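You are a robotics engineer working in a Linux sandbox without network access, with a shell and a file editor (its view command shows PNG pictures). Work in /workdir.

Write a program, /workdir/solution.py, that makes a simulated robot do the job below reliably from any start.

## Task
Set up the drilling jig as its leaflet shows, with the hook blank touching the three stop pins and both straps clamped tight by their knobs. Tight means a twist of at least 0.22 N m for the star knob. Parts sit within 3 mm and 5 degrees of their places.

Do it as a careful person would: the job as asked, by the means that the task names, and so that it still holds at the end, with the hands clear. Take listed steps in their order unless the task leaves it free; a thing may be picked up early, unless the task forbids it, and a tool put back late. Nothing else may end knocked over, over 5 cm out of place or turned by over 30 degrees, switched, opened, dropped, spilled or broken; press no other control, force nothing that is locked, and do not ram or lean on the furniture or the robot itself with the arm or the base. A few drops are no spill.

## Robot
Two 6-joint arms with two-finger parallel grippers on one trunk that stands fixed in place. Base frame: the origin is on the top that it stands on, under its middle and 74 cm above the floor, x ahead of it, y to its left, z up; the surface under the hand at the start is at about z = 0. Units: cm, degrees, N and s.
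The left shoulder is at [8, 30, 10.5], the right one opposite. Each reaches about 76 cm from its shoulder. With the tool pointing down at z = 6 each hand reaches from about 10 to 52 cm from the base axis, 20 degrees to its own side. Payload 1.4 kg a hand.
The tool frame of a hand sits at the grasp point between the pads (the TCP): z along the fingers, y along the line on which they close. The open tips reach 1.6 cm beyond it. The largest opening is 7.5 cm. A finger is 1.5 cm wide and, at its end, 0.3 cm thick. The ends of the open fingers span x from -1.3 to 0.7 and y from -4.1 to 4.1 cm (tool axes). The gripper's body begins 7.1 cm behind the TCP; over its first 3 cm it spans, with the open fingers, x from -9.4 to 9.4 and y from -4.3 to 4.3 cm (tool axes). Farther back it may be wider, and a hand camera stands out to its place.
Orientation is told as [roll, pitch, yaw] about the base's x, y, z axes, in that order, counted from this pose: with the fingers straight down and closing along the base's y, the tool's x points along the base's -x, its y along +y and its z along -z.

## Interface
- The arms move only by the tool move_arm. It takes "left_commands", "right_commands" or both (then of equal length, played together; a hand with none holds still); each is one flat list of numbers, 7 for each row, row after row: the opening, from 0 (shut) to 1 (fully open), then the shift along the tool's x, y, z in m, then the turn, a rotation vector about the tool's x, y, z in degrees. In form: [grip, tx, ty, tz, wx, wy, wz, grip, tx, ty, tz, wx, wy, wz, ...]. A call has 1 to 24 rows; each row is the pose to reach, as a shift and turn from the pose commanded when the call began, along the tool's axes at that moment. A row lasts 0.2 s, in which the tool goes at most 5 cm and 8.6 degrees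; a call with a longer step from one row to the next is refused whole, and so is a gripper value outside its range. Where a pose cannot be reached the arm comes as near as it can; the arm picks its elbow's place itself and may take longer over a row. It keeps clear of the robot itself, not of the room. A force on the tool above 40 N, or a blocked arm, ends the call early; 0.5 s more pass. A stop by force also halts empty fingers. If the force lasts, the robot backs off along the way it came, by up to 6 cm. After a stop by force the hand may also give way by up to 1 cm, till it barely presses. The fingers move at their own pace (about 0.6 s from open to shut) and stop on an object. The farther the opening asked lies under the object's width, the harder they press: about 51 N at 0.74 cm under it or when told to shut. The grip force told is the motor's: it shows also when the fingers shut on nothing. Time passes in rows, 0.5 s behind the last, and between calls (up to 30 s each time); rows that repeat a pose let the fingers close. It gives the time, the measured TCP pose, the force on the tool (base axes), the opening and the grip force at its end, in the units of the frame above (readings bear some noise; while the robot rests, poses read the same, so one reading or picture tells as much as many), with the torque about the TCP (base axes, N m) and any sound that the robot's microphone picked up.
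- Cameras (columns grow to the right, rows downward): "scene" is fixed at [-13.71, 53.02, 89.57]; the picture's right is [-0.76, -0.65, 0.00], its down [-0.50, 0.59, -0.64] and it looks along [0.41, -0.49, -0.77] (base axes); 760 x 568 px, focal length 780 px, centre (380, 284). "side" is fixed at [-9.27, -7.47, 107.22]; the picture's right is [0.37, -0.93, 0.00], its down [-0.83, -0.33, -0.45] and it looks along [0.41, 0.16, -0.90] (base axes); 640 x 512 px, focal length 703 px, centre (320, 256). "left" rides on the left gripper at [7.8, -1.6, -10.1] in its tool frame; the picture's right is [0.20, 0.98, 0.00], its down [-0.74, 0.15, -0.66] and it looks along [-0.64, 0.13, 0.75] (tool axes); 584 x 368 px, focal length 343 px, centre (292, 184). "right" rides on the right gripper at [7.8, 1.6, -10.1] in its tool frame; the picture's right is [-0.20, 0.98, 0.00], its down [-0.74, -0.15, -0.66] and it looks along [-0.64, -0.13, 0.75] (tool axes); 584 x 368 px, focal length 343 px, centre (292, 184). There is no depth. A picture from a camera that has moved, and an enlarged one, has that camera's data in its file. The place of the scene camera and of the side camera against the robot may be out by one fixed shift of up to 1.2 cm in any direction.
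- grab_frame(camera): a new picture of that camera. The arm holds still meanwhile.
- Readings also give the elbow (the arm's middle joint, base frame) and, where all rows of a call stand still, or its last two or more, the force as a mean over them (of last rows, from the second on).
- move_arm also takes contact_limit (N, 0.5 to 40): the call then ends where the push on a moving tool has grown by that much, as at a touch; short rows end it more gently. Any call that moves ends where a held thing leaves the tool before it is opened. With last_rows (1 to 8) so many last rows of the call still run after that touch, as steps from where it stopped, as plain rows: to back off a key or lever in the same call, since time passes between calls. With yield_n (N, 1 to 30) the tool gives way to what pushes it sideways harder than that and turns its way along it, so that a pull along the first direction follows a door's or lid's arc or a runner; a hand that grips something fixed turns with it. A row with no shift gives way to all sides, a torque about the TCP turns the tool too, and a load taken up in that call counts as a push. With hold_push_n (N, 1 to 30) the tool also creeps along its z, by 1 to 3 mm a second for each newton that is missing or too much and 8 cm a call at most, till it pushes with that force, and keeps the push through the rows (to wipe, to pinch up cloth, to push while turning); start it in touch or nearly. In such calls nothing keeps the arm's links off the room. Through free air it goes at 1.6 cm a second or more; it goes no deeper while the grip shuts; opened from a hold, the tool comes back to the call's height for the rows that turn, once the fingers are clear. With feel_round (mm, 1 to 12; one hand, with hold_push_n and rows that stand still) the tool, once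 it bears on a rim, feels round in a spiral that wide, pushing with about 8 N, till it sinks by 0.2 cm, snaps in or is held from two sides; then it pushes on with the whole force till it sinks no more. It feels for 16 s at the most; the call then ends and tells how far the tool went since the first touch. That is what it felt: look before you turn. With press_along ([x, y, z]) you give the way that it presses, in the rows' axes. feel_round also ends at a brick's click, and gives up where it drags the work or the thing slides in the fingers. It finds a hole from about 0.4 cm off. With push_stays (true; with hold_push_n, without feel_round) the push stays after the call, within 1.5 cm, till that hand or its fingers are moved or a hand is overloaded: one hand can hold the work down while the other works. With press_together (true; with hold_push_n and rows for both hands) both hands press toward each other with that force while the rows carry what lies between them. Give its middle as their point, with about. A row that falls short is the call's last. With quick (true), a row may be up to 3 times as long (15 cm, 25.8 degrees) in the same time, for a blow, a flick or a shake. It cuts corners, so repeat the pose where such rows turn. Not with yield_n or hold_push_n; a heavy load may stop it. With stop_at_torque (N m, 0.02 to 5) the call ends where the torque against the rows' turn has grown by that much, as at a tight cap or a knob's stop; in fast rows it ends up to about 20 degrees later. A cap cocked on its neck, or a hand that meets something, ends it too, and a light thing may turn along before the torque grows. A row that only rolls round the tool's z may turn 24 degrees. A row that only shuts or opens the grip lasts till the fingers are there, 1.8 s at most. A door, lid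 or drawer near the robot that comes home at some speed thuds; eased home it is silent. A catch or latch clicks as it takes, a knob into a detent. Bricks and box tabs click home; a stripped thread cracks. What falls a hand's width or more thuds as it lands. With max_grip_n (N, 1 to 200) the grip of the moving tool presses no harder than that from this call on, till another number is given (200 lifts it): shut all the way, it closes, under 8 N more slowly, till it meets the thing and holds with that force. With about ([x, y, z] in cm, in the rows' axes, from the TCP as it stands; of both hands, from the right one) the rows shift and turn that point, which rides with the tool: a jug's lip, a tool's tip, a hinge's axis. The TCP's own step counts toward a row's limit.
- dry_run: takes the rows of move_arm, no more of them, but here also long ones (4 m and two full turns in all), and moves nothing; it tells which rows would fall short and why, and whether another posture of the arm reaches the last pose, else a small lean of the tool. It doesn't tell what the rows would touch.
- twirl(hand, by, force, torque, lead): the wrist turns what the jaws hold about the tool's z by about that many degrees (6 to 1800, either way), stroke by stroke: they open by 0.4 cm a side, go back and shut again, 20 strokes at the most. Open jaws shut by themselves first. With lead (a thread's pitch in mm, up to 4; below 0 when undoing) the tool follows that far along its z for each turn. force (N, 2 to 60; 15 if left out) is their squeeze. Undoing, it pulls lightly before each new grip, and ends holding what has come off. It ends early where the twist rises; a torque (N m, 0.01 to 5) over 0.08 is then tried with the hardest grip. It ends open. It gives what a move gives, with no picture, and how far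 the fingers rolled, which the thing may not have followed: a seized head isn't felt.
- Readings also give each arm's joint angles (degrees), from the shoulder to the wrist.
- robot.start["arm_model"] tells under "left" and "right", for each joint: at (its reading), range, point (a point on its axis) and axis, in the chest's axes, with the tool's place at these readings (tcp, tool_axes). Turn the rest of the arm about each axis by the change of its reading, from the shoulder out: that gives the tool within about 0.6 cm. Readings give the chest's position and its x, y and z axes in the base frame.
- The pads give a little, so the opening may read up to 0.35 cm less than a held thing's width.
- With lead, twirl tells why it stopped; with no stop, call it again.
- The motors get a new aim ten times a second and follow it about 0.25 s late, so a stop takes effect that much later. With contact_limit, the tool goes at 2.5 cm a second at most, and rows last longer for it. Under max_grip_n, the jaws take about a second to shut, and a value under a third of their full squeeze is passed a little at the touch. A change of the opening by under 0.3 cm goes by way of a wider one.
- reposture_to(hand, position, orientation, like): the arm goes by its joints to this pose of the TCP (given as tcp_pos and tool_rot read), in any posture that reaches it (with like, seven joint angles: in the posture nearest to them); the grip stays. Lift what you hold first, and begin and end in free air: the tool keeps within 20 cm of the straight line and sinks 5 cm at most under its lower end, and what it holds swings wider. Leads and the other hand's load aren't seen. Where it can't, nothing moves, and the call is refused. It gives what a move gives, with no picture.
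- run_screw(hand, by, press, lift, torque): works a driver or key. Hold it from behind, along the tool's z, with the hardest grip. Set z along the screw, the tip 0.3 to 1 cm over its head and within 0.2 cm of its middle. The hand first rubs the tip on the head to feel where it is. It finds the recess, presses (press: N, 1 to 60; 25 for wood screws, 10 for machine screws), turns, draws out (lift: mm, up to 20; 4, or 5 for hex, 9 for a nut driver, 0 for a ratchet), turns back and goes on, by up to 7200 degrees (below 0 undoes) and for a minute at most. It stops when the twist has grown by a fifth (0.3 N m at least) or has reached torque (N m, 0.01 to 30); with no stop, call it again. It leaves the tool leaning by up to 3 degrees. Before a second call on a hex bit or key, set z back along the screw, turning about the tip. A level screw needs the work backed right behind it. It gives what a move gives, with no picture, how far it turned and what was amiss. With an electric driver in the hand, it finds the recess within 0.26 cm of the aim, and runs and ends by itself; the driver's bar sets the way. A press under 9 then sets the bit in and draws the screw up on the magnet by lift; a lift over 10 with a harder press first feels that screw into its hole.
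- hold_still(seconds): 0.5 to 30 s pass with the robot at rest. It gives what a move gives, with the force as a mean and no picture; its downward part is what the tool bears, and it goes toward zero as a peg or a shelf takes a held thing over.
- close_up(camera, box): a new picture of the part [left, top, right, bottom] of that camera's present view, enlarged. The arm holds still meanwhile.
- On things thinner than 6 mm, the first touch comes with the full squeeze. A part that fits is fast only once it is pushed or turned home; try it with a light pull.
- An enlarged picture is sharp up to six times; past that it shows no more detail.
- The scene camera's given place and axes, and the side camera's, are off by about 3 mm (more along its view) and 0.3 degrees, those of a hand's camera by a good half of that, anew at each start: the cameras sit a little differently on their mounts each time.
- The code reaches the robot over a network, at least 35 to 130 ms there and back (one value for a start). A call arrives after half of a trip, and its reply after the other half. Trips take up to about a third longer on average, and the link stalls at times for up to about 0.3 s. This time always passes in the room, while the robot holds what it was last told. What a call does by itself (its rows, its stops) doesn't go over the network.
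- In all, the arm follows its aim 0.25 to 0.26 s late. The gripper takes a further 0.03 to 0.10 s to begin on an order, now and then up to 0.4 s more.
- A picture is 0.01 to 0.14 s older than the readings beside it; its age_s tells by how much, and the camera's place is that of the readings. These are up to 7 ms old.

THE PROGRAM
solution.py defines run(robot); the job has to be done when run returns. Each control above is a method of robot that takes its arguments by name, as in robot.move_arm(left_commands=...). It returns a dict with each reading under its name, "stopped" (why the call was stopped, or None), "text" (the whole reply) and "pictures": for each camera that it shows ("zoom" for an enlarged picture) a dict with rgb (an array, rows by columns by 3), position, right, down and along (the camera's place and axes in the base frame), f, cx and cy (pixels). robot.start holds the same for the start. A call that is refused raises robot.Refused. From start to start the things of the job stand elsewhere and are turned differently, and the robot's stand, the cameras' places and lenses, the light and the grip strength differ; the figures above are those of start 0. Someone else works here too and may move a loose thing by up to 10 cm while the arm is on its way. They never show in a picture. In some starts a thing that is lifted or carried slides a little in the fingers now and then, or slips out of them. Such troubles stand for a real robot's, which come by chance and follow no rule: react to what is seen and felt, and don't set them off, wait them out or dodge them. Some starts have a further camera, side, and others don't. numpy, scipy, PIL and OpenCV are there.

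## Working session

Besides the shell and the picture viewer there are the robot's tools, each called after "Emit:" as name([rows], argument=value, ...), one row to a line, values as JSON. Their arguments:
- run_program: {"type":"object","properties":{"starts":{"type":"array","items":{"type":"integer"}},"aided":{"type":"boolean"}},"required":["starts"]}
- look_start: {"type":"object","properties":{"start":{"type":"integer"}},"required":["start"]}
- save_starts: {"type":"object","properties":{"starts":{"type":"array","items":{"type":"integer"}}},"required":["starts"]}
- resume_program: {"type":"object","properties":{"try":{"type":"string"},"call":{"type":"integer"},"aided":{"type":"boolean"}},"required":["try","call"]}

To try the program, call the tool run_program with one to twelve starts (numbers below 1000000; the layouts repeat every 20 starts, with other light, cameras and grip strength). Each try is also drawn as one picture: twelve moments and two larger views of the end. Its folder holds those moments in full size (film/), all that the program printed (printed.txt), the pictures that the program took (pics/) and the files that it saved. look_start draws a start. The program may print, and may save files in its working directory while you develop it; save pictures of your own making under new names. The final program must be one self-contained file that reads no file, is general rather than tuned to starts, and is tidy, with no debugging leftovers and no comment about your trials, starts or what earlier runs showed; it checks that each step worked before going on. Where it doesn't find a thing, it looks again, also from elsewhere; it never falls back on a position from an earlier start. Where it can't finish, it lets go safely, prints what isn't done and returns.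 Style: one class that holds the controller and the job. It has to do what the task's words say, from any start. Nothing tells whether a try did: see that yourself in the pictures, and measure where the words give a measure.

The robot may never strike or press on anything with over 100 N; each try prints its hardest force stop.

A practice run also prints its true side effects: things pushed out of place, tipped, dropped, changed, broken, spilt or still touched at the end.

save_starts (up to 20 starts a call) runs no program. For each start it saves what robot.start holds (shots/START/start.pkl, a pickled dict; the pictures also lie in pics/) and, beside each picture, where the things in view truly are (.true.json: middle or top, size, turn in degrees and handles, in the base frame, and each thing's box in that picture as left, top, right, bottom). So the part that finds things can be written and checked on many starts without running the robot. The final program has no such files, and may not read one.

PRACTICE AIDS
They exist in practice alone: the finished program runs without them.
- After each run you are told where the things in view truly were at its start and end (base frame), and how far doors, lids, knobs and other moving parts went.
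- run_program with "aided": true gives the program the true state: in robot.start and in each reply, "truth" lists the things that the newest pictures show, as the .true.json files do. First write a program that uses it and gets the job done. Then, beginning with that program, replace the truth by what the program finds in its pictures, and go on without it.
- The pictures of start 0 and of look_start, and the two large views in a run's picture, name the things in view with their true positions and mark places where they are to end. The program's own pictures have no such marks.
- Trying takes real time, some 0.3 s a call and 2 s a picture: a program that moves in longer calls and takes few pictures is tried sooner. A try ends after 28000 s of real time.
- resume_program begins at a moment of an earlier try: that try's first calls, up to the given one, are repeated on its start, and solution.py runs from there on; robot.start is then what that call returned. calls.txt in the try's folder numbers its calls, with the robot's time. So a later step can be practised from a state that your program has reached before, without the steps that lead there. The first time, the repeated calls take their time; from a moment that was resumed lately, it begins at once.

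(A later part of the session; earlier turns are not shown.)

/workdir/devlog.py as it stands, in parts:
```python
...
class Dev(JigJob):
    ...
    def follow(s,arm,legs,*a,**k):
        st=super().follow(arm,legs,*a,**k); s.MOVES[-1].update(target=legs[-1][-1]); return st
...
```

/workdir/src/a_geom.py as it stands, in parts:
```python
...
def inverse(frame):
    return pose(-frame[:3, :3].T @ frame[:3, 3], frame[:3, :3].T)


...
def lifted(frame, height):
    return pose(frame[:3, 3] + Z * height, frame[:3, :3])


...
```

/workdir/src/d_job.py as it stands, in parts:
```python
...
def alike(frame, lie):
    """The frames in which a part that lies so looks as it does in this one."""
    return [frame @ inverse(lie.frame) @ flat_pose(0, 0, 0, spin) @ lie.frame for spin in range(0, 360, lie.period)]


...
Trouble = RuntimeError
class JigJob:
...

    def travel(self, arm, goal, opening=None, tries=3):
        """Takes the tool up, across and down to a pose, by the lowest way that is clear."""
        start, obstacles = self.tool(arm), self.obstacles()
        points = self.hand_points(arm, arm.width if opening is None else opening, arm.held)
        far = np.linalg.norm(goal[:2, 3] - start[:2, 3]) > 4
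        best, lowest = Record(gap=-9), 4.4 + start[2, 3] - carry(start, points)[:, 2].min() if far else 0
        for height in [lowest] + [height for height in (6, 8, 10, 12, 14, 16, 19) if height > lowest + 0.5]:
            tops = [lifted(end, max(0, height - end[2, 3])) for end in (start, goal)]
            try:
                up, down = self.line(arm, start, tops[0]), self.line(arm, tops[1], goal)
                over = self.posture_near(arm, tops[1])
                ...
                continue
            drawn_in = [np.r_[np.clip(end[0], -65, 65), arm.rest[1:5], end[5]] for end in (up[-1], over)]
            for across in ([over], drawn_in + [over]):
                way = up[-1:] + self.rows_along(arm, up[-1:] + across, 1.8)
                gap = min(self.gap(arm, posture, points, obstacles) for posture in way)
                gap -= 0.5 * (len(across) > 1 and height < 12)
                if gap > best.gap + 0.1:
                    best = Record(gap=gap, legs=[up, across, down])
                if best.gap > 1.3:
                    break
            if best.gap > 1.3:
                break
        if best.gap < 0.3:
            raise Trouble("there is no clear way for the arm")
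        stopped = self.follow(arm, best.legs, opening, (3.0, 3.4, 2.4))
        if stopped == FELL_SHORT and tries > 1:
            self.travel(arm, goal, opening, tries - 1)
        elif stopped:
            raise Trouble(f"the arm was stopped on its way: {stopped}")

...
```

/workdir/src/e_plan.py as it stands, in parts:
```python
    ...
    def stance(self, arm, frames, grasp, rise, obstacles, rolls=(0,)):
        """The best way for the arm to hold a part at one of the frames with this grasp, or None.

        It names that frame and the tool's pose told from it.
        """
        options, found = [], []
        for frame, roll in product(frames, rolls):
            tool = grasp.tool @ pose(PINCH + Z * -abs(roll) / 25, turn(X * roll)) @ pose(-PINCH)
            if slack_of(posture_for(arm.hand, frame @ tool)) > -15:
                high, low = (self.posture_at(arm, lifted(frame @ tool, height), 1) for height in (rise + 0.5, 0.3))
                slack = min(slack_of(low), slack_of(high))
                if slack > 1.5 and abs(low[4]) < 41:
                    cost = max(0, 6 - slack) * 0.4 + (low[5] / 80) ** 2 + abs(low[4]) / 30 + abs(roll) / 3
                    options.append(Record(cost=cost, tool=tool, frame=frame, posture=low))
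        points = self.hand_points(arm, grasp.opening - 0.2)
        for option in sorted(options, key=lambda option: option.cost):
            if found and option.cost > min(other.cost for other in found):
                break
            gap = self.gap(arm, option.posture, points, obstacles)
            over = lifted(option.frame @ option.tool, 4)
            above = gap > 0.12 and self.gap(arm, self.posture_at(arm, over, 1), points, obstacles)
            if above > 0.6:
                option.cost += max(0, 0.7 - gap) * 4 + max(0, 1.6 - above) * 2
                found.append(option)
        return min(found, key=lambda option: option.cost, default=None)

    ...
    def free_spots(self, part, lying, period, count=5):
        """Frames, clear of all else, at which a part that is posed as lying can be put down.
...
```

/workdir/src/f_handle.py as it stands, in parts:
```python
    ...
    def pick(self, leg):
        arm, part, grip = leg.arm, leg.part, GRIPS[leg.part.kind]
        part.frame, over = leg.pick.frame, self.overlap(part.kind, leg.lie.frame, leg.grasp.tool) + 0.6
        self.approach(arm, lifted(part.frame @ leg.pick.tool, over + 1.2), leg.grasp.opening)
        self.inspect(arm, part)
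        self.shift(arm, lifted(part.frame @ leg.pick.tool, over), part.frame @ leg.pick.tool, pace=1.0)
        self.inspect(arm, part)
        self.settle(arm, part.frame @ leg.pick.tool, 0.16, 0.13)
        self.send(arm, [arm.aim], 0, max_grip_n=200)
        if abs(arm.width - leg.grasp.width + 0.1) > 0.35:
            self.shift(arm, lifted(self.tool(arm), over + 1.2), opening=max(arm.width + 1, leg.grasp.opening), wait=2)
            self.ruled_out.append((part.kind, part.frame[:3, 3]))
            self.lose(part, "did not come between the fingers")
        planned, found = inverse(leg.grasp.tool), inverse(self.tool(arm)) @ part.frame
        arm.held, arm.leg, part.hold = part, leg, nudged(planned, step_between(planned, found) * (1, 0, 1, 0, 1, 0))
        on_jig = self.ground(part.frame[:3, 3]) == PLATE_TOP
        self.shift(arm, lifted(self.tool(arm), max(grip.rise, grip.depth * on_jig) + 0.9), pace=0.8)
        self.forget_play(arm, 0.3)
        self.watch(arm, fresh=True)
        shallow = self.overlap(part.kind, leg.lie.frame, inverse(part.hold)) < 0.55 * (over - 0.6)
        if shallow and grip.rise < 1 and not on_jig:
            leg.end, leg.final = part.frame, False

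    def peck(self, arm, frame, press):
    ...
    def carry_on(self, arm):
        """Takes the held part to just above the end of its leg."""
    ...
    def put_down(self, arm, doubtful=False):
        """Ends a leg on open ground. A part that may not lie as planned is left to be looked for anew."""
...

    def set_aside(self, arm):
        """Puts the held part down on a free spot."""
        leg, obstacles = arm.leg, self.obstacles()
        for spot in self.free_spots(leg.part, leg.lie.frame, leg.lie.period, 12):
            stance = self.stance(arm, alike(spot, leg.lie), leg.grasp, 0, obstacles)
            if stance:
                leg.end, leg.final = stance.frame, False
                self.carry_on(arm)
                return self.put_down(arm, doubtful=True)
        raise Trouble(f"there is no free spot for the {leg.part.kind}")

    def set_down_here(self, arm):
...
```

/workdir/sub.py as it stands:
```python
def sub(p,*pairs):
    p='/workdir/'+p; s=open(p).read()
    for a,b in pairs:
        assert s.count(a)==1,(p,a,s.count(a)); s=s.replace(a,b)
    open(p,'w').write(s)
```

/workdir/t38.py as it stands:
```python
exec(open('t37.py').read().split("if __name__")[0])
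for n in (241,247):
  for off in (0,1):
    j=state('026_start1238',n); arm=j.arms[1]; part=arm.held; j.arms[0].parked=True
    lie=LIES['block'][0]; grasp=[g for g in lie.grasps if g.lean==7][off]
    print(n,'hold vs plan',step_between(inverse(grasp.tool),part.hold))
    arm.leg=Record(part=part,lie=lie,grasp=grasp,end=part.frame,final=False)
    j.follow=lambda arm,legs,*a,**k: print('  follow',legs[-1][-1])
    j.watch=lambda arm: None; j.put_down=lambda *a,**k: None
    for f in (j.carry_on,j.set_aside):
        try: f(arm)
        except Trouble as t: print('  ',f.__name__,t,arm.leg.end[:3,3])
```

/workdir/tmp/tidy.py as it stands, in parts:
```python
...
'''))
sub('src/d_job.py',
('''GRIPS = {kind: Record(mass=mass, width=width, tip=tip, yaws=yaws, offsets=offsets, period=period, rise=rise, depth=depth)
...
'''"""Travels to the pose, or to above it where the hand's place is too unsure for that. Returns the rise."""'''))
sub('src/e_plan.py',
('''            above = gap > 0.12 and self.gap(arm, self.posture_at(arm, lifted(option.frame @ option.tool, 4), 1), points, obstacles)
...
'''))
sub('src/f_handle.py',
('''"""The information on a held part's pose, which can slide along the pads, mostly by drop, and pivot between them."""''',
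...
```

```bash
cd /workdir && cp -r src old/src_026 && python3 - <<'EOF'
from sub import sub
sub('src/d_job.py',
('''    def travel(self, arm, goal, opening=None, tries=3):
        """Takes the tool up, across and down to a pose, by the lowest way that is clear."""
''','''    def way_to(self, arm, goal, opening=None):
        """The lowest clear way up, across and down to a pose: its legs, and the gap that it keeps."""
'''),
('''                if best.gap > 1.3:
                    break
            if best.gap > 1.3:
                break
        if best.gap < 0.3:
            raise Trouble("there is no clear way for the arm")
        stopped = self.follow(arm, best.legs, opening, (3.0, 3.4, 2.4))
''','''                if best.gap > 1.3:
                    return best
        return best

    def travel(self, arm, goal, opening=None, tries=3):
        way = self.way_to(arm, goal, opening)
        if way.gap < 0.3:
            raise Trouble("there is no clear way for the arm")
        stopped = self.follow(arm, way.legs, opening, (3.0, 3.4, 2.4))
'''))
sub('src/e_plan.py',
("options.append(Record(cost=cost, tool=tool, frame=frame, posture=low))","options.append(Record(cost=cost, tool=tool, frame=frame, posture=low, roll=roll))"))
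sub('src/f_handle.py',
("            leg.end, leg.final = part.frame, False\n","            leg.end, leg.final = self.handy_spot(arm) if leg.pick.roll else part.frame, False\n"),
('''    def set_aside(self, arm):
        """Puts the held part down on a free spot."""
        leg, obstacles = arm.leg, self.obstacles()
        for spot in self.free_spots(leg.part, leg.lie.frame, leg.lie.period, 12):
            stance = self.stance(arm, alike(spot, leg.lie), leg.grasp, 0, obstacles)
            if stance:
                leg.end, leg.final = stance.frame, False
                self.carry_on(arm)
                return self.put_down(arm, doubtful=True)
        raise Trouble(f"there is no free spot for the {leg.part.kind}")
''','''    def handy_spot(self, arm):
        """A free spot that the arm can take the held part to, as that now sits in the hand."""
        leg, obstacles, tool = arm.leg, self.obstacles(), inverse(arm.held.hold)
        spots = self.free_spots(leg.part, leg.lie.frame, leg.lie.period, 12)
        for grasp, spot in product((Record(tool=tool, opening=leg.grasp.opening), leg.grasp), spots):
            stance = self.stance(arm, alike(spot, leg.lie), grasp, 0, obstacles)
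            if stance and self.way_to(arm, lifted(stance.frame, 1.4) @ tool).gap > 0.8:
                return stance.frame
        raise Trouble(f"there is no free spot for the {leg.part.kind}")

    def set_aside(self, arm):
        arm.leg.end, arm.leg.final = self.handy_spot(arm), False
        self.carry_on(arm)
        self.put_down(arm, doubtful=True)
'''))
EOF
python3 t38.py; ./mk.sh devlog.py; (for k in "0 1 2 3" "4 5 6 7" "8 9 10 11" "12 13 14 15" "16 17 18 19"; do python3 mock.py $k > tmp/mock_${k%% *}.txt 2>&1 & done; wait); cat tmp/mock_{0,4,8,12,16}.txt | cut -c1-230; nproc
```

```text
241 hold vs plan [-1.02 -0.07  0.94  2.45 -0.43 -0.79]
  follow [ 27.74 -29.72 140.36  66.58   7.93 -38.06]
  follow [73.17  7.98 99.91 65.99  0.74 27.  ]
  follow [ 73.18  10.33 111.07  52.48   0.74  27.01]
241 hold vs plan [-0.03 -0.07  0.81  2.45 -0.43 -0.79]
  follow [ 27.74 -29.72 140.36  66.58   7.93 -38.06]
  follow [73.17  7.98 99.91 65.99  0.74 27.  ]
  follow [ 73.18  10.33 111.07  52.48   0.74  27.01]
247 hold vs plan [-1.27 -0.19  1.    4.25 -5.33  0.6 ]
  follow [ 29.81 -24.15 137.85  68.44   6.33 -37.79]
  follow [71.27 11.58 96.04 70.04  4.7  23.72]
  follow [ 71.28  13.83 107.15  56.68   4.7   23.73]
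247 hold vs plan [-0.27 -0.19  0.87  4.25 -5.33  0.6 ]
  follow [ 29.81 -24.15 137.85  68.44   6.33 -37.79]
  follow [71.27 11.58 96.04 70.04  4.7  23.72]
  follow [ 71.28  13.83 107.15  56.68   4.7   23.73]
298|113|738s >> The jig is set up.
0 cpu 18  pin:l0 pin:l0 pin:l0 bla:l0 push push tem:l0 push push push push sma:r7 lar:l0 blo:r0 blo:r0l0 str:r0 str:r19 push push push push kno:r0 screw:True kno:r0l0 screw:True screw:True
297|118|721s >> The jig is set up.
1 cpu 17  pin:l0 pin:l0 pin:l0 bla:l0 push push tem:l0 push push push push sma:l0 lar:r13 blo:l0 blo:r7l0 str:l7 str:l13 push push push push kno:r0l0 screw:True kno:r0l0 screw:True screw:True
296|118|727s >> The jig is set up.
2 cpu 19  pin:l0 pin:l0 pin:l0 bla:l0 push push tem:l0 push push push push sma:l0 lar:l0 blo:r7 blo:r0l0 str:r7 str:l25 push push push push kno:r0l0 screw:True kno:r0l0 screw:True screw:True
297|119|701s >> The jig is set up.
3 cpu 19  pin:l0 pin:l0 pin:l0 bla:l0 push push tem:l0 push push push push sma:r19 lar:l0 blo:l13l13 blo:r0l0 str:l7 str:l13 push push kno:r0l0 screw:True kno:r0l0 screw:True screw:True
300|113|754s >> The jig is set up.
4 cpu 19  pin:l0 pin:l0 pin:l0 bla:l0 push push tem:l0 push push push push sma:r7 lar:r0 blo:r0 blo:r0l0 str:r0 str:r19 push push push push kno:r0 screw:True kno:r0l0 screw:True screw:True
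294|113|726s >> The jig is set up.
5 cpu 16  pin:l0 pin:l0 pin:l0 bla:l0 push push tem:l0 push push push push sma:l0 lar:r0 blo:r0 blo:r0l0 str:r0 str:r19 push push push push kno:r0 screw:True kno:r0l0 screw:True screw:True
270|104|672s >> The jig is set up.
6 cpu 14  pin:l0 pin:l0 pin:l0 bla:l0 push push tem:l0 push push push push sma:r0 lar:r0 blo:r0 blo:r7 str:r0 str:r7 push push kno:r0 screw:True kno:r0l0 screw:True screw:True
303|113|762s >> The jig is set up.
7 cpu 21  pin:l0 pin:l0 pin:l0 bla:l0 push push tem:l0 push push push push sma:r7 lar:l0 blo:r0 blo:r0l0 str:r0 str:r19 push push push push kno:r0 screw:True kno:r0l0 screw:True screw:True
303|113|755s >> The jig is set up.
8 cpu 19  pin:l0 pin:l0 pin:l0 bla:l0 push push tem:l0 push push push push sma:r0 lar:l0 blo:r0 blo:r0l0 str:r0 str:r19 push push push push kno:r0 screw:True kno:r0l0 screw:True screw:True
301|118|738s >> The jig is set up.
9 cpu 17  pin:l0 pin:l0 pin:l0 bla:l0 push push tem:l0 push push push push sma:l0 lar:r7 blo:r7 blo:r0l0 str:r7 str:l25 push push push push kno:r0l0 screw:True kno:r0l0 screw:True screw:True
84|34|222s >> Not done: template over the front pins; bushes in the template; heel blocks on their pegs; straps over the studs; knobs tight.
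10 cpu 5 79|33|208s   does not sit template [0.00 0.00 -0.31 0.00 0.00 -0.01] true[44.50 10.50] y-90 t0 z2.2
79|33|208s >> Trouble: the template lies where no hand can take it.
82|34|213s >> Cannot go on: 'int' object is not subscriptable. pin:r0 pin:r0 pin:l0 bla:r13 push push
304|113|755s >> The jig is set up.
11 cpu 21  pin:l0 pin:l0 pin:l0 bla:l0 push push tem:l0 push push push push sma:r-10 lar:l0 blo:r0 blo:r0l0 str:r0 str:r19 push push push push kno:r0 screw:True kno:r0l0 screw:True screw:True
264|104|650s >> The jig is set up.
12 cpu 14  pin:l0 pin:l0 pin:l0 bla:l0 push push tem:l0 push push push push sma:r0 lar:r0 blo:r0 blo:r19 str:r0 str:r-10 push push kno:r0 screw:True kno:r0l0 screw:True screw:True
271|104|663s >> The jig is set up.
13 cpu 12  pin:l0 pin:l0 pin:l0 bla:l0 push push tem:l0 push push push push sma:r7 lar:r0 blo:r0 blo:r25 str:r0 str:r19 push push kno:r0 screw:True kno:r0l0 screw:True screw:True
297|118|716s >> The jig is set up.
14 cpu 17  pin:l0 pin:l0 pin:l0 bla:l0 push push tem:l0 push push push push sma:r19 lar:r13 blo:r19 blo:r0l0 str:l7 str:l13 push push push push kno:r0l0 screw:True kno:r0l0 screw:True screw:True
295|113|726s >> The jig is set up.
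15 cpu 20  pin:l0 pin:l0 pin:l0 bla:l0 push push tem:l0 push push push push sma:r7 lar:r0 blo:r7 blo:r0l0 str:r0 str:r19 push push push push kno:r0 screw:True kno:r0l0 screw:True screw:True
273|104|669s >> The jig is set up.
16 cpu 17  pin:l0 pin:l0 pin:l0 bla:l0 push push tem:l0 push push push push sma:r19 lar:r0 blo:r0 blo:r25 str:r0 str:r19 push push kno:r0 screw:True kno:r0l0 screw:True screw:True
278|110|664s >> The jig is set up.
17 cpu 12  pin:l0 pin:l0 pin:l0 bla:l0 push push tem:l0 push push push push sma:l19 lar:l0 blo:r19 blo:l19 str:l7 str:l13 push push kno:r0l0 screw:True kno:r0l0 screw:True screw:True
279|99|706s >> Not done: knobs tight.
18 cpu 12 277|99|698s >> Cannot go on: the blank does not touch all three pins. pin:l7 pin:l0 pin:l0 bla:l7 push push tem:l0 push push push push sma:r0 lar:r0 blo:r0 blo:r7 str:r0 str:r7 push push kno:r0 screw:True kno:r0 screw:Tr
299|114|730s >> Not done: knobs tight.
19 cpu 21 98|48|238s   does not sit small bush [0.00 0.00 -0.27 0.00 0.00 59.95] true[22.10 -17.60] y-143 t0 z1.2
297|114|724s >> Cannot go on: the blank does not touch all three pins. pin:l0 pin:l0 pin:l0 bla:l0 push push tem:l0 push push push push sma:r7l0 lar:r0 blo:r0 blo:r0l0 str:r0 str:r19 push push kno:r0 screw:True kno:r0l0 screw:True
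2
```

Emit:
run_program(starts=[1238,1340,1441,1543,1644,1747,1848,1949,2050,2151,2258,2379], aided=true)

```text
start 1238: the program ran to its end; ended at 978 s after 481 calls; force stops 0; side effects: none; picture: runs/027_start1238/film.png
truly, at the start (base frame, cm): stop pin middle [26.0, 12.5, 3.5], turned -90.0 degrees; stop pin middle [26.0, 18.0, 3.5], turned -90.0 degrees; stop pin middle [26.0, 23.5, 3.5], turned -90.0 degrees; hook blank middle [31.5, 27.7, 2.2], turned -94.0 degrees; drilling template middle [44.5, 20.5, 2.5], turned -90.0 degrees; small drill bush middle [27.4, -46.3, 2.2], turned 40.0 degrees; large drill bush middle [18.6, -5.2, 1.0], turned 60.0 degrees; heel block middle [16.7, -24.0, 1.3], turned -24.0 degrees; clamp strap middle [31.8, -29.5, 2.7], turned 0.0 degrees; heel block middle [47.9, -40.3, 2.5], turned 117.0 degrees; clamp strap middle [38.6, -29.5, 2.7], turned 0.0 degrees; star knob middle [28.5, -41.5, 3.3], turned -90.0 degrees; star knob middle [37.5, -41.5, 3.3], turned -90.0 degrees; jig plate middle [34.7, -6.0, 4.4], turned -90.0 degrees; drilling jig project board middle [47.0, -6.0, 1.4], turned -90.0 degrees; drilling jig leaflet middle [63.2, -6.0, 14.5], turned -90.0 degrees
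truly, at the end (base frame, cm): stop pin middle [29.7, 3.5, 3.9], turned -92.0 degrees; stop pin middle [26.5, -10.0, 3.9], turned -120.0 degrees; stop pin middle [26.5, -2.0, 3.9], turned -135.0 degrees; hook blank middle [29.7, -6.0, 3.7], turned 90.0 degrees; drilling template middle [28.2, -6.1, 5.0], turned -90.0 degrees; small drill bush middle [29.4, -3.8, 5.7], turned 146.0 degrees; large drill bush middle [29.3, -8.3, 5.7], turned 90.0 degrees; heel block middle [40.5, 0.8, 4.1], turned -90.0 degrees; clamp strap middle [34.9, -12.7, 5.8], turned 90.0 degrees; heel block middle [40.5, -12.8, 4.1], turned 90.0 degrees; clamp strap middle [34.8, 0.7, 5.8], turned 90.0 degrees; star knob middle [34.9, 0.8, 7.6], turned 19.0 degrees; star knob middle [34.9, -12.8, 7.6], turned -3.0 degrees
481|137|978s >> The jig is set up.

start 1340: the program ran to its end; ended at 953 s after 445 calls; force stops 0; side effects: none; picture: runs/027_start1340/film.png
truly, at the start (base frame, cm): stop pin middle [26.0, 22.5, 3.5], turned -90.0 degrees; stop pin middle [26.0, 28.0, 3.5], turned -90.0 degrees; stop pin middle [26.0, 33.5, 3.5], turned -90.0 degrees; hook blank middle [34.5, 30.5, 2.2], turned -87.0 degrees; drilling template middle [44.5, 30.5, 2.5], turned -90.0 degrees; small drill bush middle [43.7, -13.4, 2.2], turned -9.0 degrees; large drill bush middle [17.8, 5.2, 1.0], turned -83.0 degrees; heel block middle [46.7, -20.4, 2.5], turned -56.0 degrees; clamp strap middle [31.8, -19.5, 2.7], turned 0.0 degrees; heel block middle [49.7, -30.7, 2.5], turned -140.0 degrees; clamp strap middle [38.6, -19.5, 2.7], turned 0.0 degrees; star knob middle [28.5, -31.5, 3.3], turned -90.0 degrees; star knob middle [37.5, -31.5, 3.3], turned -90.0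 degrees; jig plate middle [34.7, 4.0, 4.4], turned -90.0 degrees; drilling jig project board middle [47.0, 4.0, 1.4], turned -90.0 degrees; drilling jig leaflet middle [63.2, 4.0, 14.5], turned -90.0 degrees
truly, at the end (base frame, cm): stop pin middle [26.4, 8.0, 3.9], turned -122.0 degrees; stop pin middle [29.7, 13.6, 3.9], turned -125.0 degrees; stop pin middle [26.4, 0.0, 3.9], turned -168.0 degrees; hook blank middle [29.7, 4.1, 3.7], turned -90.0 degrees; drilling template middle [28.1, 4.1, 5.0], turned -90.0 degrees; small drill bush middle [29.3, 6.3, 5.7], turned -23.0 degrees; large drill bush middle [29.2, 1.9, 5.7], turned -67.0 degrees; heel block middle [40.4, -2.9, 4.1], turned -90.0 degrees; clamp strap middle [34.8, -2.9, 5.8], turned -90.0 degrees; heel block middle [40.5, 10.8, 4.1], turned 90.0 degrees; clamp strap middle [34.8, 10.7, 5.8], turned -90.0 degrees; star knob middle [34.9, 10.8, 7.6], turned 57.0 degrees; star knob middle [34.9, -2.8, 7.6], turned 18.0 degrees
445|113|953s >> The jig is set up.

start 1441: the program ran to its end; ended at 908 s after 438 calls; force stops 0; side effects: none; picture: runs/027_start1441/film.png
truly, at the start (base frame, cm): stop pin middle [26.0, 32.5, 3.5], turned -90.0 degrees; stop pin middle [26.0, 38.0, 3.5], turned -90.0 degrees; stop pin middle [26.0, 43.5, 3.5], turned -90.0 degrees; hook blank middle [34.5, 40.5, 2.2], turned -87.0 degrees; drilling template middle [44.5, 40.5, 2.5], turned -90.0 degrees; small drill bush middle [21.9, 6.6, 2.2], turned 155.0 degrees; large drill bush middle [41.7, -26.8, 2.2], turned -176.0 degrees; heel block middle [50.1, -18.4, 2.5], turned -58.0 degrees; clamp strap middle [31.8, -9.5, 2.7], turned 0.0 degrees; heel block middle [17.3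, -4.5, 1.9], turned 40.0 degrees; clamp strap middle [38.6, -9.5, 2.7], turned 0.0 degrees; star knob middle [28.5, -21.5, 3.3], turned -90.0 degrees; star knob middle [37.5, -21.5, 3.3], turned -90.0 degrees; jig plate middle [34.8, 14.0, 4.4], turned -90.0 degrees; drilling jig project board middle [47.0, 14.0, 1.4], turned -90.0 degrees; drilling jig leaflet middle [63.2, 14.0, 14.5], turned -90.0 degrees
truly, at the end (base frame, cm): stop pin middle [26.5, 18.0, 3.9], turned -121.0 degrees; stop pin middle [29.7, 23.6, 3.9], turned -123.0 degrees; stop pin middle [26.5, 10.0, 3.9], turned -167.0 degrees; hook blank middle [29.7, 14.0, 3.7], turned 90.0 degrees; drilling template middle [28.2, 14.0, 5.0], turned -90.0 degrees; small drill bush middle [29.4, 16.3, 5.7], turned -160.0 degrees; large drill bush middle [29.3, 11.7, 5.7], turned -135.0 degrees; heel block middle [40.4, 7.2, 4.1], turned -90.0 degrees; clamp strap middle [34.8, 7.2, 5.8], turned 90.0 degrees; heel block middle [40.5, 20.8, 4.1], turned 90.0 degrees; clamp strap middle [34.8, 20.8, 5.8], turned 90.0 degrees; star knob middle [34.9, 20.8, 7.6], turned 74.0 degrees; star knob middle [34.9, 7.2, 7.6], turned 42.0 degrees; jig plate middle [34.7, 14.0, 4.4], turned -90.0 degrees
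438|117|908s >> The jig is set up.

start 1543: the program ran to its end; ended at 996 s after 474 calls; force stops 0; side effects: none; picture: runs/027_start1543/film.png
truly, at the start (base frame, cm): stop pin middle [26.0, 32.5, 3.5], turned -90.0 degrees; stop pin middle [26.0, 38.0, 3.5], turned -90.0 degrees; stop pin middle [26.0, 43.5, 3.5], turned -90.0 degrees; hook blank middle [34.5, 40.5, 2.2], turned -87.0 degrees; drilling template middle [44.5, 40.5, 2.5], turned -90.0 degrees; small drill bush middle [25.1, -26.3, 2.2], turned -167.0 degrees; large drill bush middle [18.6, 17.1, 1.0], turned 168.0 degrees; heel block middle [47.0, -18.9, 2.5], turned 26.0 degrees; clamp strap middle [31.8, -9.5, 2.7], turned 0.0 degrees; heel block middle [21.8, -19.3, 2.5], turned 12.0 degrees; clamp strap middle [38.6, -9.5, 2.7], turned 0.0 degrees; star knob middle [28.5, -21.5, 3.3], turned -90.0 degrees; star knob middle [37.5, -21.5, 3.3], turned -90.0 degrees; jig plate middle [34.7, 14.0, 4.4], turned -90.0 degrees; drilling jig project board middle [47.0, 14.0, 1.4], turned -90.0 degrees; drilling jig leaflet middle [63.2, 14.0, 14.5], turned -90.0 degrees
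truly, at the end (base frame, cm): stop pin middle [26.5, 18.0, 3.9], turned -135.0 degrees; stop pin middle [26.5, 10.0, 3.9], turned -166.0 degrees; stop pin middle [29.7, 23.6, 3.9], turned -150.0 degrees; hook blank middle [29.7, 14.0, 3.7], turned 90.0 degrees; drilling template middle [28.2, 14.1, 5.0], turned -90.0 degrees; small drill bush middle [29.4, 16.3, 5.7], turned -91.0 degrees; large drill bush middle [29.3, 11.8, 5.7], turned -132.0 degrees; heel block middle [40.5, 20.8, 4.1], turned -90.0 degrees; clamp strap middle [34.8, 7.2, 5.8], turned 90.0 degrees; heel block middle [40.4, 7.2, 4.1], turned 90.0 degrees; clamp strap middle [34.8, 20.9, 5.8], turned 91.0 degrees; star knob middle [34.9, 20.8, 7.6], turned 145.0 degrees; star knob middle [34.9, 7.2, 7.6], turned 63.0 degrees; jig plate middle [34.7, 14.0, 4.4], turned -90.0 degrees
474|125|996s >> The jig is set up.

start 1644: the program ran to its end; ended at 969 s after 446 calls; force stops 0; side effects: none; picture: runs/027_start1644/film.png
truly, at the start (base frame, cm): stop pin middle [26.0, 22.5, 3.5], turned -90.0 degrees; stop pin middle [26.0, 28.0, 3.5], turned -90.0 degrees; stop pin middle [26.0, 33.5, 3.5], turned -90.0 degrees; hook blank middle [33.1, 38.6, 2.2], turned -88.0 degrees; drilling template middle [44.5, 30.5, 2.5], turned -90.0 degrees; small drill bush middle [40.2, -36.8, 2.2], turned 49.0 degrees; large drill bush middle [49.9, -33.5, 2.2], turned 161.0 degrees; heel block middle [57.8, -27.2, 2.5], turned 5.0 degrees; clamp strap middle [31.8, -19.5, 2.7], turned 0.0 degrees; heel block middle [46.5, -21.3, 2.5], turned 170.0 degrees; clamp strap middle [38.6, -19.5, 2.7], turned 0.0 degrees; star knob middle [28.5, -31.5, 3.3], turned -90.0 degrees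; star knob middle [37.5, -31.5, 3.3], turned -90.0 degrees; jig plate middle [34.7, 4.0, 4.4], turned -90.0 degrees; drilling jig project board middle [47.0, 4.0, 1.4], turned -90.0 degrees; drilling jig leaflet middle [63.2, 4.0, 14.5], turned -90.0 degrees
truly, at the end (base frame, cm): stop pin middle [26.5, 0.0, 3.9], turned -135.0 degrees; stop pin middle [29.8, 13.6, 3.9], turned -122.0 degrees; stop pin middle [26.5, 8.0, 3.9], turned -150.0 degrees; hook blank middle [29.8, 4.1, 3.7], turned 90.0 degrees; drilling template middle [28.1, 4.0, 5.0], turned -91.0 degrees; small drill bush middle [29.4, 6.2, 5.7], turned 109.0 degrees; large drill bush middle [29.3, 1.7, 5.7], turned 175.0 degrees; heel block middle [40.5, 10.8, 4.1], turned -90.0 degrees; clamp strap middle [34.8, -2.9, 5.8], turned -90.0 degrees; heel block middle [40.5, -2.8, 4.1], turned 90.0 degrees; clamp strap middle [34.9, 10.7, 5.8], turned -90.0 degrees; star knob middle [34.9, 10.8, 7.6], turned 52.0 degrees; star knob middle [34.9, -2.8, 7.6], turned 20.0 degrees
446|119|969s >> The jig is set up.

start 1747: the program ran to its end; ended at 948 s after 447 calls; force stops 0; side effects: none; picture: runs/027_start1747/film.png
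truly, at the start (base frame, cm): stop pin middle [26.0, 22.5, 3.5], turned -90.0 degrees; stop pin middle [26.0, 28.0, 3.5], turned -90.0 degrees; stop pin middle [26.0, 33.5, 3.5], turned -90.0 degrees; hook blank middle [31.8, 35.1, 2.2], turned -91.0 degrees; drilling template middle [44.5, 30.5, 2.5], turned -90.0 degrees; small drill bush middle [54.6, -29.6, 2.2], turned -127.0 degrees; large drill bush middle [18.4, 8.4, 1.0], turned -95.0 degrees; heel block middle [18.3, -20.3, 2.0], turned 24.0 degrees; clamp strap middle [31.8, -19.5, 2.7], turned 0.0 degrees; heel block middle [48.3, -33.6, 2.5], turned -176.0 degrees; clamp strap middle [38.6, -19.5, 2.7], turned 0.0 degrees; star knob middle [28.5, -31.5, 3.3], turned -90.0 degrees; star knob middle [37.5, -31.5, 3.3], turned -90.0 degrees; jig plate middle [34.7, 4.0, 4.4], turned -90.0 degrees; drilling jig project board middle [47.0, 4.0, 1.4], turned -90.0 degrees; drilling jig leaflet middle [63.2, 4.0, 14.5], turned -90.0 degrees
truly, at the end (base frame, cm): stop pin middle [29.7, 13.5, 3.9], turned -109.0 degrees; stop pin middle [26.5, 8.0, 3.9], turned -135.0 degrees; stop pin middle [26.4, 0.0, 3.9], turned -168.0 degrees; hook blank middle [29.7, 4.0, 3.7], turned 90.0 degrees; drilling template middle [28.1, 4.0, 5.0], turned -91.0 degrees; small drill bush middle [29.3, 6.2, 5.7], turned -65.0 degrees; large drill bush middle [29.2, 1.7, 5.7], turned -124.0 degrees; heel block middle [40.5, -2.8, 4.1], turned -90.0 degrees; clamp strap middle [34.9, -2.9, 5.8], turned -90.0 degrees; heel block middle [40.5, 10.8, 4.1], turned 90.0 degrees; clamp strap middle [34.8, 10.7, 5.8], turned -90.0 degrees; star knob middle [34.9, 10.8, 7.6], turned 60.0 degrees; star knob middle [34.9, -2.8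, 7.6], turned 12.0 degrees
447|113|948s >> The jig is set up.

start 1848: the program ran to its end; ended at 1023 s after 479 calls; force stops 0; side effects: none; picture: runs/027_start1848/film.png
truly, at the start (base frame, cm): stop pin middle [26.0, 22.5, 3.5], turned -90.0 degrees; stop pin middle [26.0, 28.0, 3.5], turned -90.0 degrees; stop pin middle [26.0, 33.5, 3.5], turned -90.0 degrees; hook blank middle [33.0, 36.3, 2.2], turned 91.0 degrees; drilling template middle [44.5, 30.5, 2.5], turned -90.0 degrees; small drill bush middle [21.4, -35.7, 2.2], turned 134.0 degrees; large drill bush middle [17.5, -5.9, 1.0], turned -121.0 degrees; heel block middle [48.2, -19.7, 2.5], turned -82.0 degrees; clamp strap middle [31.8, -19.5, 2.7], turned 0.0 degrees; heel block middle [46.1, -28.4, 2.5], turned -5.0 degrees; clamp strap middle [38.6, -19.5, 2.7], turned 0.0 degrees; star knob middle [28.5, -31.5, 3.3], turned -90.0 degrees; star knob middle [37.5, -31.5, 3.3], turned -90.0 degrees; jig plate middle [34.7, 4.0, 4.4], turned -90.0 degrees; drilling jig project board middle [47.0, 4.0, 1.4], turned -90.0 degrees; drilling jig leaflet middle [63.2, 4.0, 14.5], turned -90.0 degrees
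truly, at the end (base frame, cm): stop pin middle [26.5, 8.0, 3.9], turned -122.0 degrees; stop pin middle [29.8, 13.6, 3.9], turned -121.0 degrees; stop pin middle [26.4, 0.0, 3.9], turned -169.0 degrees; hook blank middle [29.8, 4.1, 3.7], turned -90.0 degrees; drilling template middle [28.1, 4.0, 5.0], turned -91.0 degrees; small drill bush middle [29.3, 6.2, 5.7], turned -164.0 degrees; large drill bush middle [29.3, 1.7, 5.7], turned -91.0 degrees; heel block middle [40.5, -2.8, 4.1], turned -90.0 degrees; clamp strap middle [34.8, -2.9, 5.8], turned -90.0 degrees; heel block middle [40.5, 10.8, 4.1], turned 90.0 degrees; clamp strap middle [34.9, 10.8, 5.8], turned -90.0 degrees; star knob middle [34.9, 10.8, 7.6], turned 59.0 degrees; star knob middle [34.9, -2.8, 7.6], turned 4.0 degrees
479|120|1023s >> The jig is set up.

start 1949: the program ran to its end; ended at 907 s after 445 calls; force stops 0; side effects: none; picture: runs/027_start1949/film.png
truly, at the start (base frame, cm): stop pin middle [26.0, 27.5, 3.5], turned -90.0 degrees; stop pin middle [26.0, 33.0, 3.5], turned -90.0 degrees; stop pin middle [26.0, 38.5, 3.5], turned -90.0 degrees; hook blank middle [33.1, 42.1, 2.2], turned 96.0 degrees; drilling template middle [44.5, 35.5, 2.5], turned -90.0 degrees; small drill bush middle [15.6, -10.2, 1.0], turned 110.0 degrees; large drill bush middle [33.6, -32.1, 2.2], turned -112.0 degrees; heel block middle [46.3, -10.4, 2.5], turned 128.0 degrees; clamp strap middle [31.8, -14.5, 2.7], turned 0.0 degrees; heel block middle [48.6, -26.9, 2.5], turned 45.0 degrees; clamp strap middle [38.6, -14.5, 2.7], turned 0.0 degrees; star knob middle [28.5, -26.5, 3.3], turned -90.0 degrees; star knob middle [37.5, -26.5, 3.3], turned -90.0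 degrees; jig plate middle [34.7, 9.0, 4.4], turned -90.0 degrees; drilling jig project board middle [47.0, 9.0, 1.4], turned -90.0 degrees; drilling jig leaflet middle [63.2, 9.0, 14.5], turned -90.0 degrees
truly, at the end (base frame, cm): stop pin middle [26.5, 13.0, 3.9], turned -135.0 degrees; stop pin middle [29.7, 18.5, 3.9], turned -136.0 degrees; stop pin middle [26.5, 5.0, 3.9], turned -166.0 degrees; hook blank middle [29.8, 9.0, 3.7], turned -90.0 degrees; drilling template middle [28.3, 9.0, 5.0], turned -90.0 degrees; small drill bush middle [29.4, 11.2, 5.7], turned 140.0 degrees; large drill bush middle [29.4, 6.7, 5.7], turned -52.0 degrees; heel block middle [40.4, 2.2, 4.1], turned 90.0 degrees; clamp strap middle [34.8, 2.1, 5.8], turned -90.0 degrees; heel block middle [40.5, 15.8, 4.1], turned -90.0 degrees; clamp strap middle [34.8, 15.8, 5.8], turned 90.0 degrees; star knob middle [34.9, 2.2, 7.6], turned 55.0 degrees; star knob middle [34.9, 15.8, 7.6], turned 72.0 degrees; jig plate middle [34.7, 9.0, 4.4], turned -90.0 degrees
445|119|907s >> The jig is set up.

start 2050: the program ran to its end; ended at 1045 s after 475 calls; force stops 0; side effects: none; picture: runs/027_start2050/film.png
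truly, at the start (base frame, cm): stop pin middle [26.0, 2.5, 3.5], turned -90.0 degrees; stop pin middle [26.0, 8.0, 3.5], turned -90.0 degrees; stop pin middle [26.0, 13.5, 3.5], turned -90.0 degrees; hook blank middle [36.2, 9.7, 2.2], turned -86.0 degrees; drilling template middle [44.5, 10.5, 2.5], turned -90.0 degrees; small drill bush middle [30.5, -30.9, 2.2], turned 57.0 degrees; large drill bush middle [21.7, -58.8, 2.2], turned -165.0 degrees; heel block middle [47.4, -38.8, 2.5], turned 104.0 degrees; clamp strap middle [31.8, -39.5, 2.7], turned 0.0 degrees; heel block middle [55.4, -51.0, 2.5], turned -133.0 degrees; clamp strap middle [38.6, -39.5, 2.7], turned 0.0 degrees; star knob middle [28.5, -51.5, 3.3], turned -90.0 degrees; star knob middle [37.5, -51.5, 3.3], turned -90.0 degrees
truly, at the end (base frame, cm): stop pin middle [26.5, -20.0, 3.9], turned -122.0 degrees; stop pin middle [26.5, -12.0, 3.9], turned -90.0 degrees; stop pin middle [29.7, -6.4, 3.9], turned -122.0 degrees; hook blank middle [29.8, -15.9, 3.7], turned -90.0 degrees; drilling template middle [28.1, -16.1, 5.0], turned -90.0 degrees; small drill bush middle [29.3, -13.8, 5.7], turned 42.0 degrees; large drill bush middle [29.3, -18.3, 5.7], turned -38.0 degrees; heel block middle [40.5, -22.8, 4.1], turned 90.0 degrees; clamp strap middle [35.0, -22.8, 5.8], turned 90.0 degrees; heel block middle [40.4, -9.2, 4.1], turned -90.0 degrees; clamp strap middle [35.0, -9.3, 5.8], turned 90.0 degrees; star knob middle [34.9, -22.8, 7.6], turned 50.0 degrees; star knob middle [34.9, -9.2, 7.6], turned -54.0 degrees; jig plate middle [34.7, -16.0, 4.4], turned -90.0 degrees
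475|110|1044s >> The jig is set up.

start 2151: the program ran to its end; ended at 985 s after 462 calls; force stops 0; side effects: none; picture: runs/027_start2151/film.png
truly, at the start (base frame, cm): stop pin middle [26.0, 22.5, 3.5], turned -90.0 degrees; stop pin middle [26.0, 28.0, 3.5], turned -90.0 degrees; stop pin middle [26.0, 33.5, 3.5], turned -90.0 degrees; hook blank middle [34.2, 38.7, 2.2], turned 97.0 degrees; drilling template middle [44.5, 30.5, 2.5], turned -90.0 degrees; small drill bush middle [19.9, -25.9, 1.0], turned 85.0 degrees; large drill bush middle [18.6, 7.1, 1.0], turned 131.0 degrees; heel block middle [36.0, -41.1, 2.0], turned 99.0 degrees; clamp strap middle [31.8, -19.5, 2.7], turned 0.0 degrees; heel block middle [51.8, -28.1, 2.5], turned -178.0 degrees; clamp strap middle [38.6, -19.5, 2.7], turned 0.0 degrees; star knob middle [28.5, -31.5, 3.3], turned -90.0 degrees; star knob middle [37.5, -31.5, 3.3], turned -90.0 degrees; jig plate middle [34.7, 4.0, 4.4], turned -90.0 degrees; drilling jig project board middle [47.0, 4.0, 1.4], turned -90.0 degrees; drilling jig leaflet middle [63.2, 4.0, 14.5], turned -90.0 degrees
truly, at the end (base frame, cm): stop pin middle [26.5, 0.0, 3.9], turned -135.0 degrees; stop pin middle [29.7, 13.6, 3.9], turned -123.0 degrees; stop pin middle [26.5, 8.0, 3.9], turned -149.0 degrees; hook blank middle [29.8, 4.1, 3.7], turned -90.0 degrees; drilling template middle [28.1, 4.0, 5.0], turned -90.0 degrees; small drill bush middle [29.3, 6.3, 5.7], turned 54.0 degrees; large drill bush middle [29.3, 1.8, 5.7], turned 101.0 degrees; heel block middle [40.4, -2.8, 4.1], turned 90.0 degrees; clamp strap middle [34.9, -2.8, 5.8], turned -90.0 degrees; heel block middle [40.5, 10.8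, 4.1], turned -90.0 degrees; clamp strap middle [34.8, 10.7, 5.8], turned -90.0 degrees; star knob middle [34.9, 10.8, 7.6], turned 118.0 degrees; star knob middle [34.9, -2.8, 7.6], turned 23.0 degrees
462|114|985s >> The jig is set up.

start 2258: the program ran to its end; ended at 866 s after 414 calls; force stops 0; side effects: none; picture: runs/027_start2258/film.png
truly, at the start (base frame, cm): stop pin middle [26.0, 12.5, 3.5], turned -90.0 degrees; stop pin middle [26.0, 18.0, 3.5], turned -90.0 degrees; stop pin middle [26.0, 23.5, 3.5], turned -90.0 degrees; hook blank middle [31.5, 27.7, 2.2], turned -94.0 degrees; drilling template middle [44.5, 20.5, 2.5], turned -90.0 degrees; small drill bush middle [27.4, -46.3, 2.2], turned 40.0 degrees; large drill bush middle [18.6, -5.2, 1.0], turned 60.0 degrees; heel block middle [16.7, -24.0, 1.3], turned -24.0 degrees; clamp strap middle [31.8, -29.5, 2.7], turned 0.0 degrees; heel block middle [47.9, -40.3, 2.5], turned 117.0 degrees; clamp strap middle [38.6, -29.5, 2.7], turned 0.0 degrees; star knob middle [28.5, -41.5, 3.3], turned -90.0 degrees; star knob middle [37.5, -41.5, 3.3], turned -90.0 degrees; jig plate middle [34.7, -6.0, 4.4], turned -90.0 degrees; drilling jig project board middle [47.0, -6.0, 1.4], turned -90.0 degrees; drilling jig leaflet middle [63.2, -6.0, 14.5], turned -90.0 degrees
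truly, at the end (base frame, cm): stop pin middle [26.5, -10.0, 3.9], turned -121.0 degrees; stop pin middle [29.7, 3.6, 3.9], turned -105.0 degrees; stop pin middle [26.5, -2.0, 3.9], turned -134.0 degrees; hook blank middle [29.7, -5.9, 3.7], turned 90.0 degrees; drilling template middle [28.2, -6.0, 5.0], turned -90.0 degrees; small drill bush middle [29.4, -3.8, 5.7], turned 130.0 degrees; large drill bush middle [29.4, -8.3, 5.7], turned 91.0 degrees; heel block middle [40.5, 0.8, 4.1], turned -90.0 degrees; clamp strap middle [34.9, -12.8, 5.8], turned 90.0 degrees; heel block middle [40.5, -12.8, 4.1], turned 90.0 degrees; clamp strap middle [35.0, 0.7, 5.8], turned 90.0 degrees; star knob middle [34.9, 0.8, 7.6], turned 49.0 degrees; star knob middle [34.9, -12.8, 7.6], turned -1.0 degrees
414|116|866s >> The jig is set up.

start 2379: the program ran to its end; ended at 911 s after 437 calls; force stops 0; side effects: none; picture: runs/027_start2379/film.png
truly, at the start (base frame, cm): stop pin middle [26.0, 22.5, 3.5], turned -90.0 degrees; stop pin middle [26.0, 28.0, 3.5], turned -90.0 degrees; stop pin middle [26.0, 33.5, 3.5], turned -90.0 degrees; hook blank middle [34.5, 30.5, 2.2], turned -87.0 degrees; drilling template middle [44.5, 30.5, 2.5], turned -90.0 degrees; small drill bush middle [22.1, -17.6, 2.2], turned -143.0 degrees; large drill bush middle [21.5, -33.0, 2.2], turned -83.0 degrees; heel block middle [49.1, -14.8, 2.5], turned -4.0 degrees; clamp strap middle [31.8, -19.5, 2.7], turned 0.0 degrees; heel block middle [48.9, -30.7, 2.5], turned 162.0 degrees; clamp strap middle [38.6, -19.5, 2.7], turned 0.0 degrees; star knob middle [28.5, -31.5, 3.3], turned -90.0 degrees; star knob middle [37.5, -31.5, 3.3], turned -90.0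 degrees; jig plate middle [34.7, 4.0, 4.4], turned -90.0 degrees; drilling jig project board middle [47.0, 4.0, 1.4], turned -90.0 degrees; drilling jig leaflet middle [63.2, 4.0, 14.5], turned -90.0 degrees
truly, at the end (base frame, cm): stop pin middle [26.5, 8.0, 3.9], turned -105.0 degrees; stop pin middle [29.7, 13.6, 3.9], turned -105.0 degrees; stop pin middle [26.5, 0.0, 3.9], turned -166.0 degrees; hook blank middle [29.7, 4.1, 3.7], turned -90.0 degrees; drilling template middle [28.2, 4.0, 5.0], turned -90.0 degrees; small drill bush middle [29.3, 6.3, 5.7], turned -69.0 degrees; large drill bush middle [29.3, 1.8, 5.7], turned 7.0 degrees; heel block middle [40.5, -2.7, 4.1], turned -89.0 degrees; clamp strap middle [34.8, -2.8, 5.8], turned -90.0 degrees; heel block middle [40.5, 10.9, 4.1], turned -91.0 degrees; clamp strap middle [34.8, 10.8, 5.8], turned -90.0 degrees; star knob middle [34.9, 10.8, 7.6], turned 71.0 degrees; star knob middle [34.9, -2.8, 7.6], turned 11.0 degrees
437|114|911s >> The jig is set up.
```

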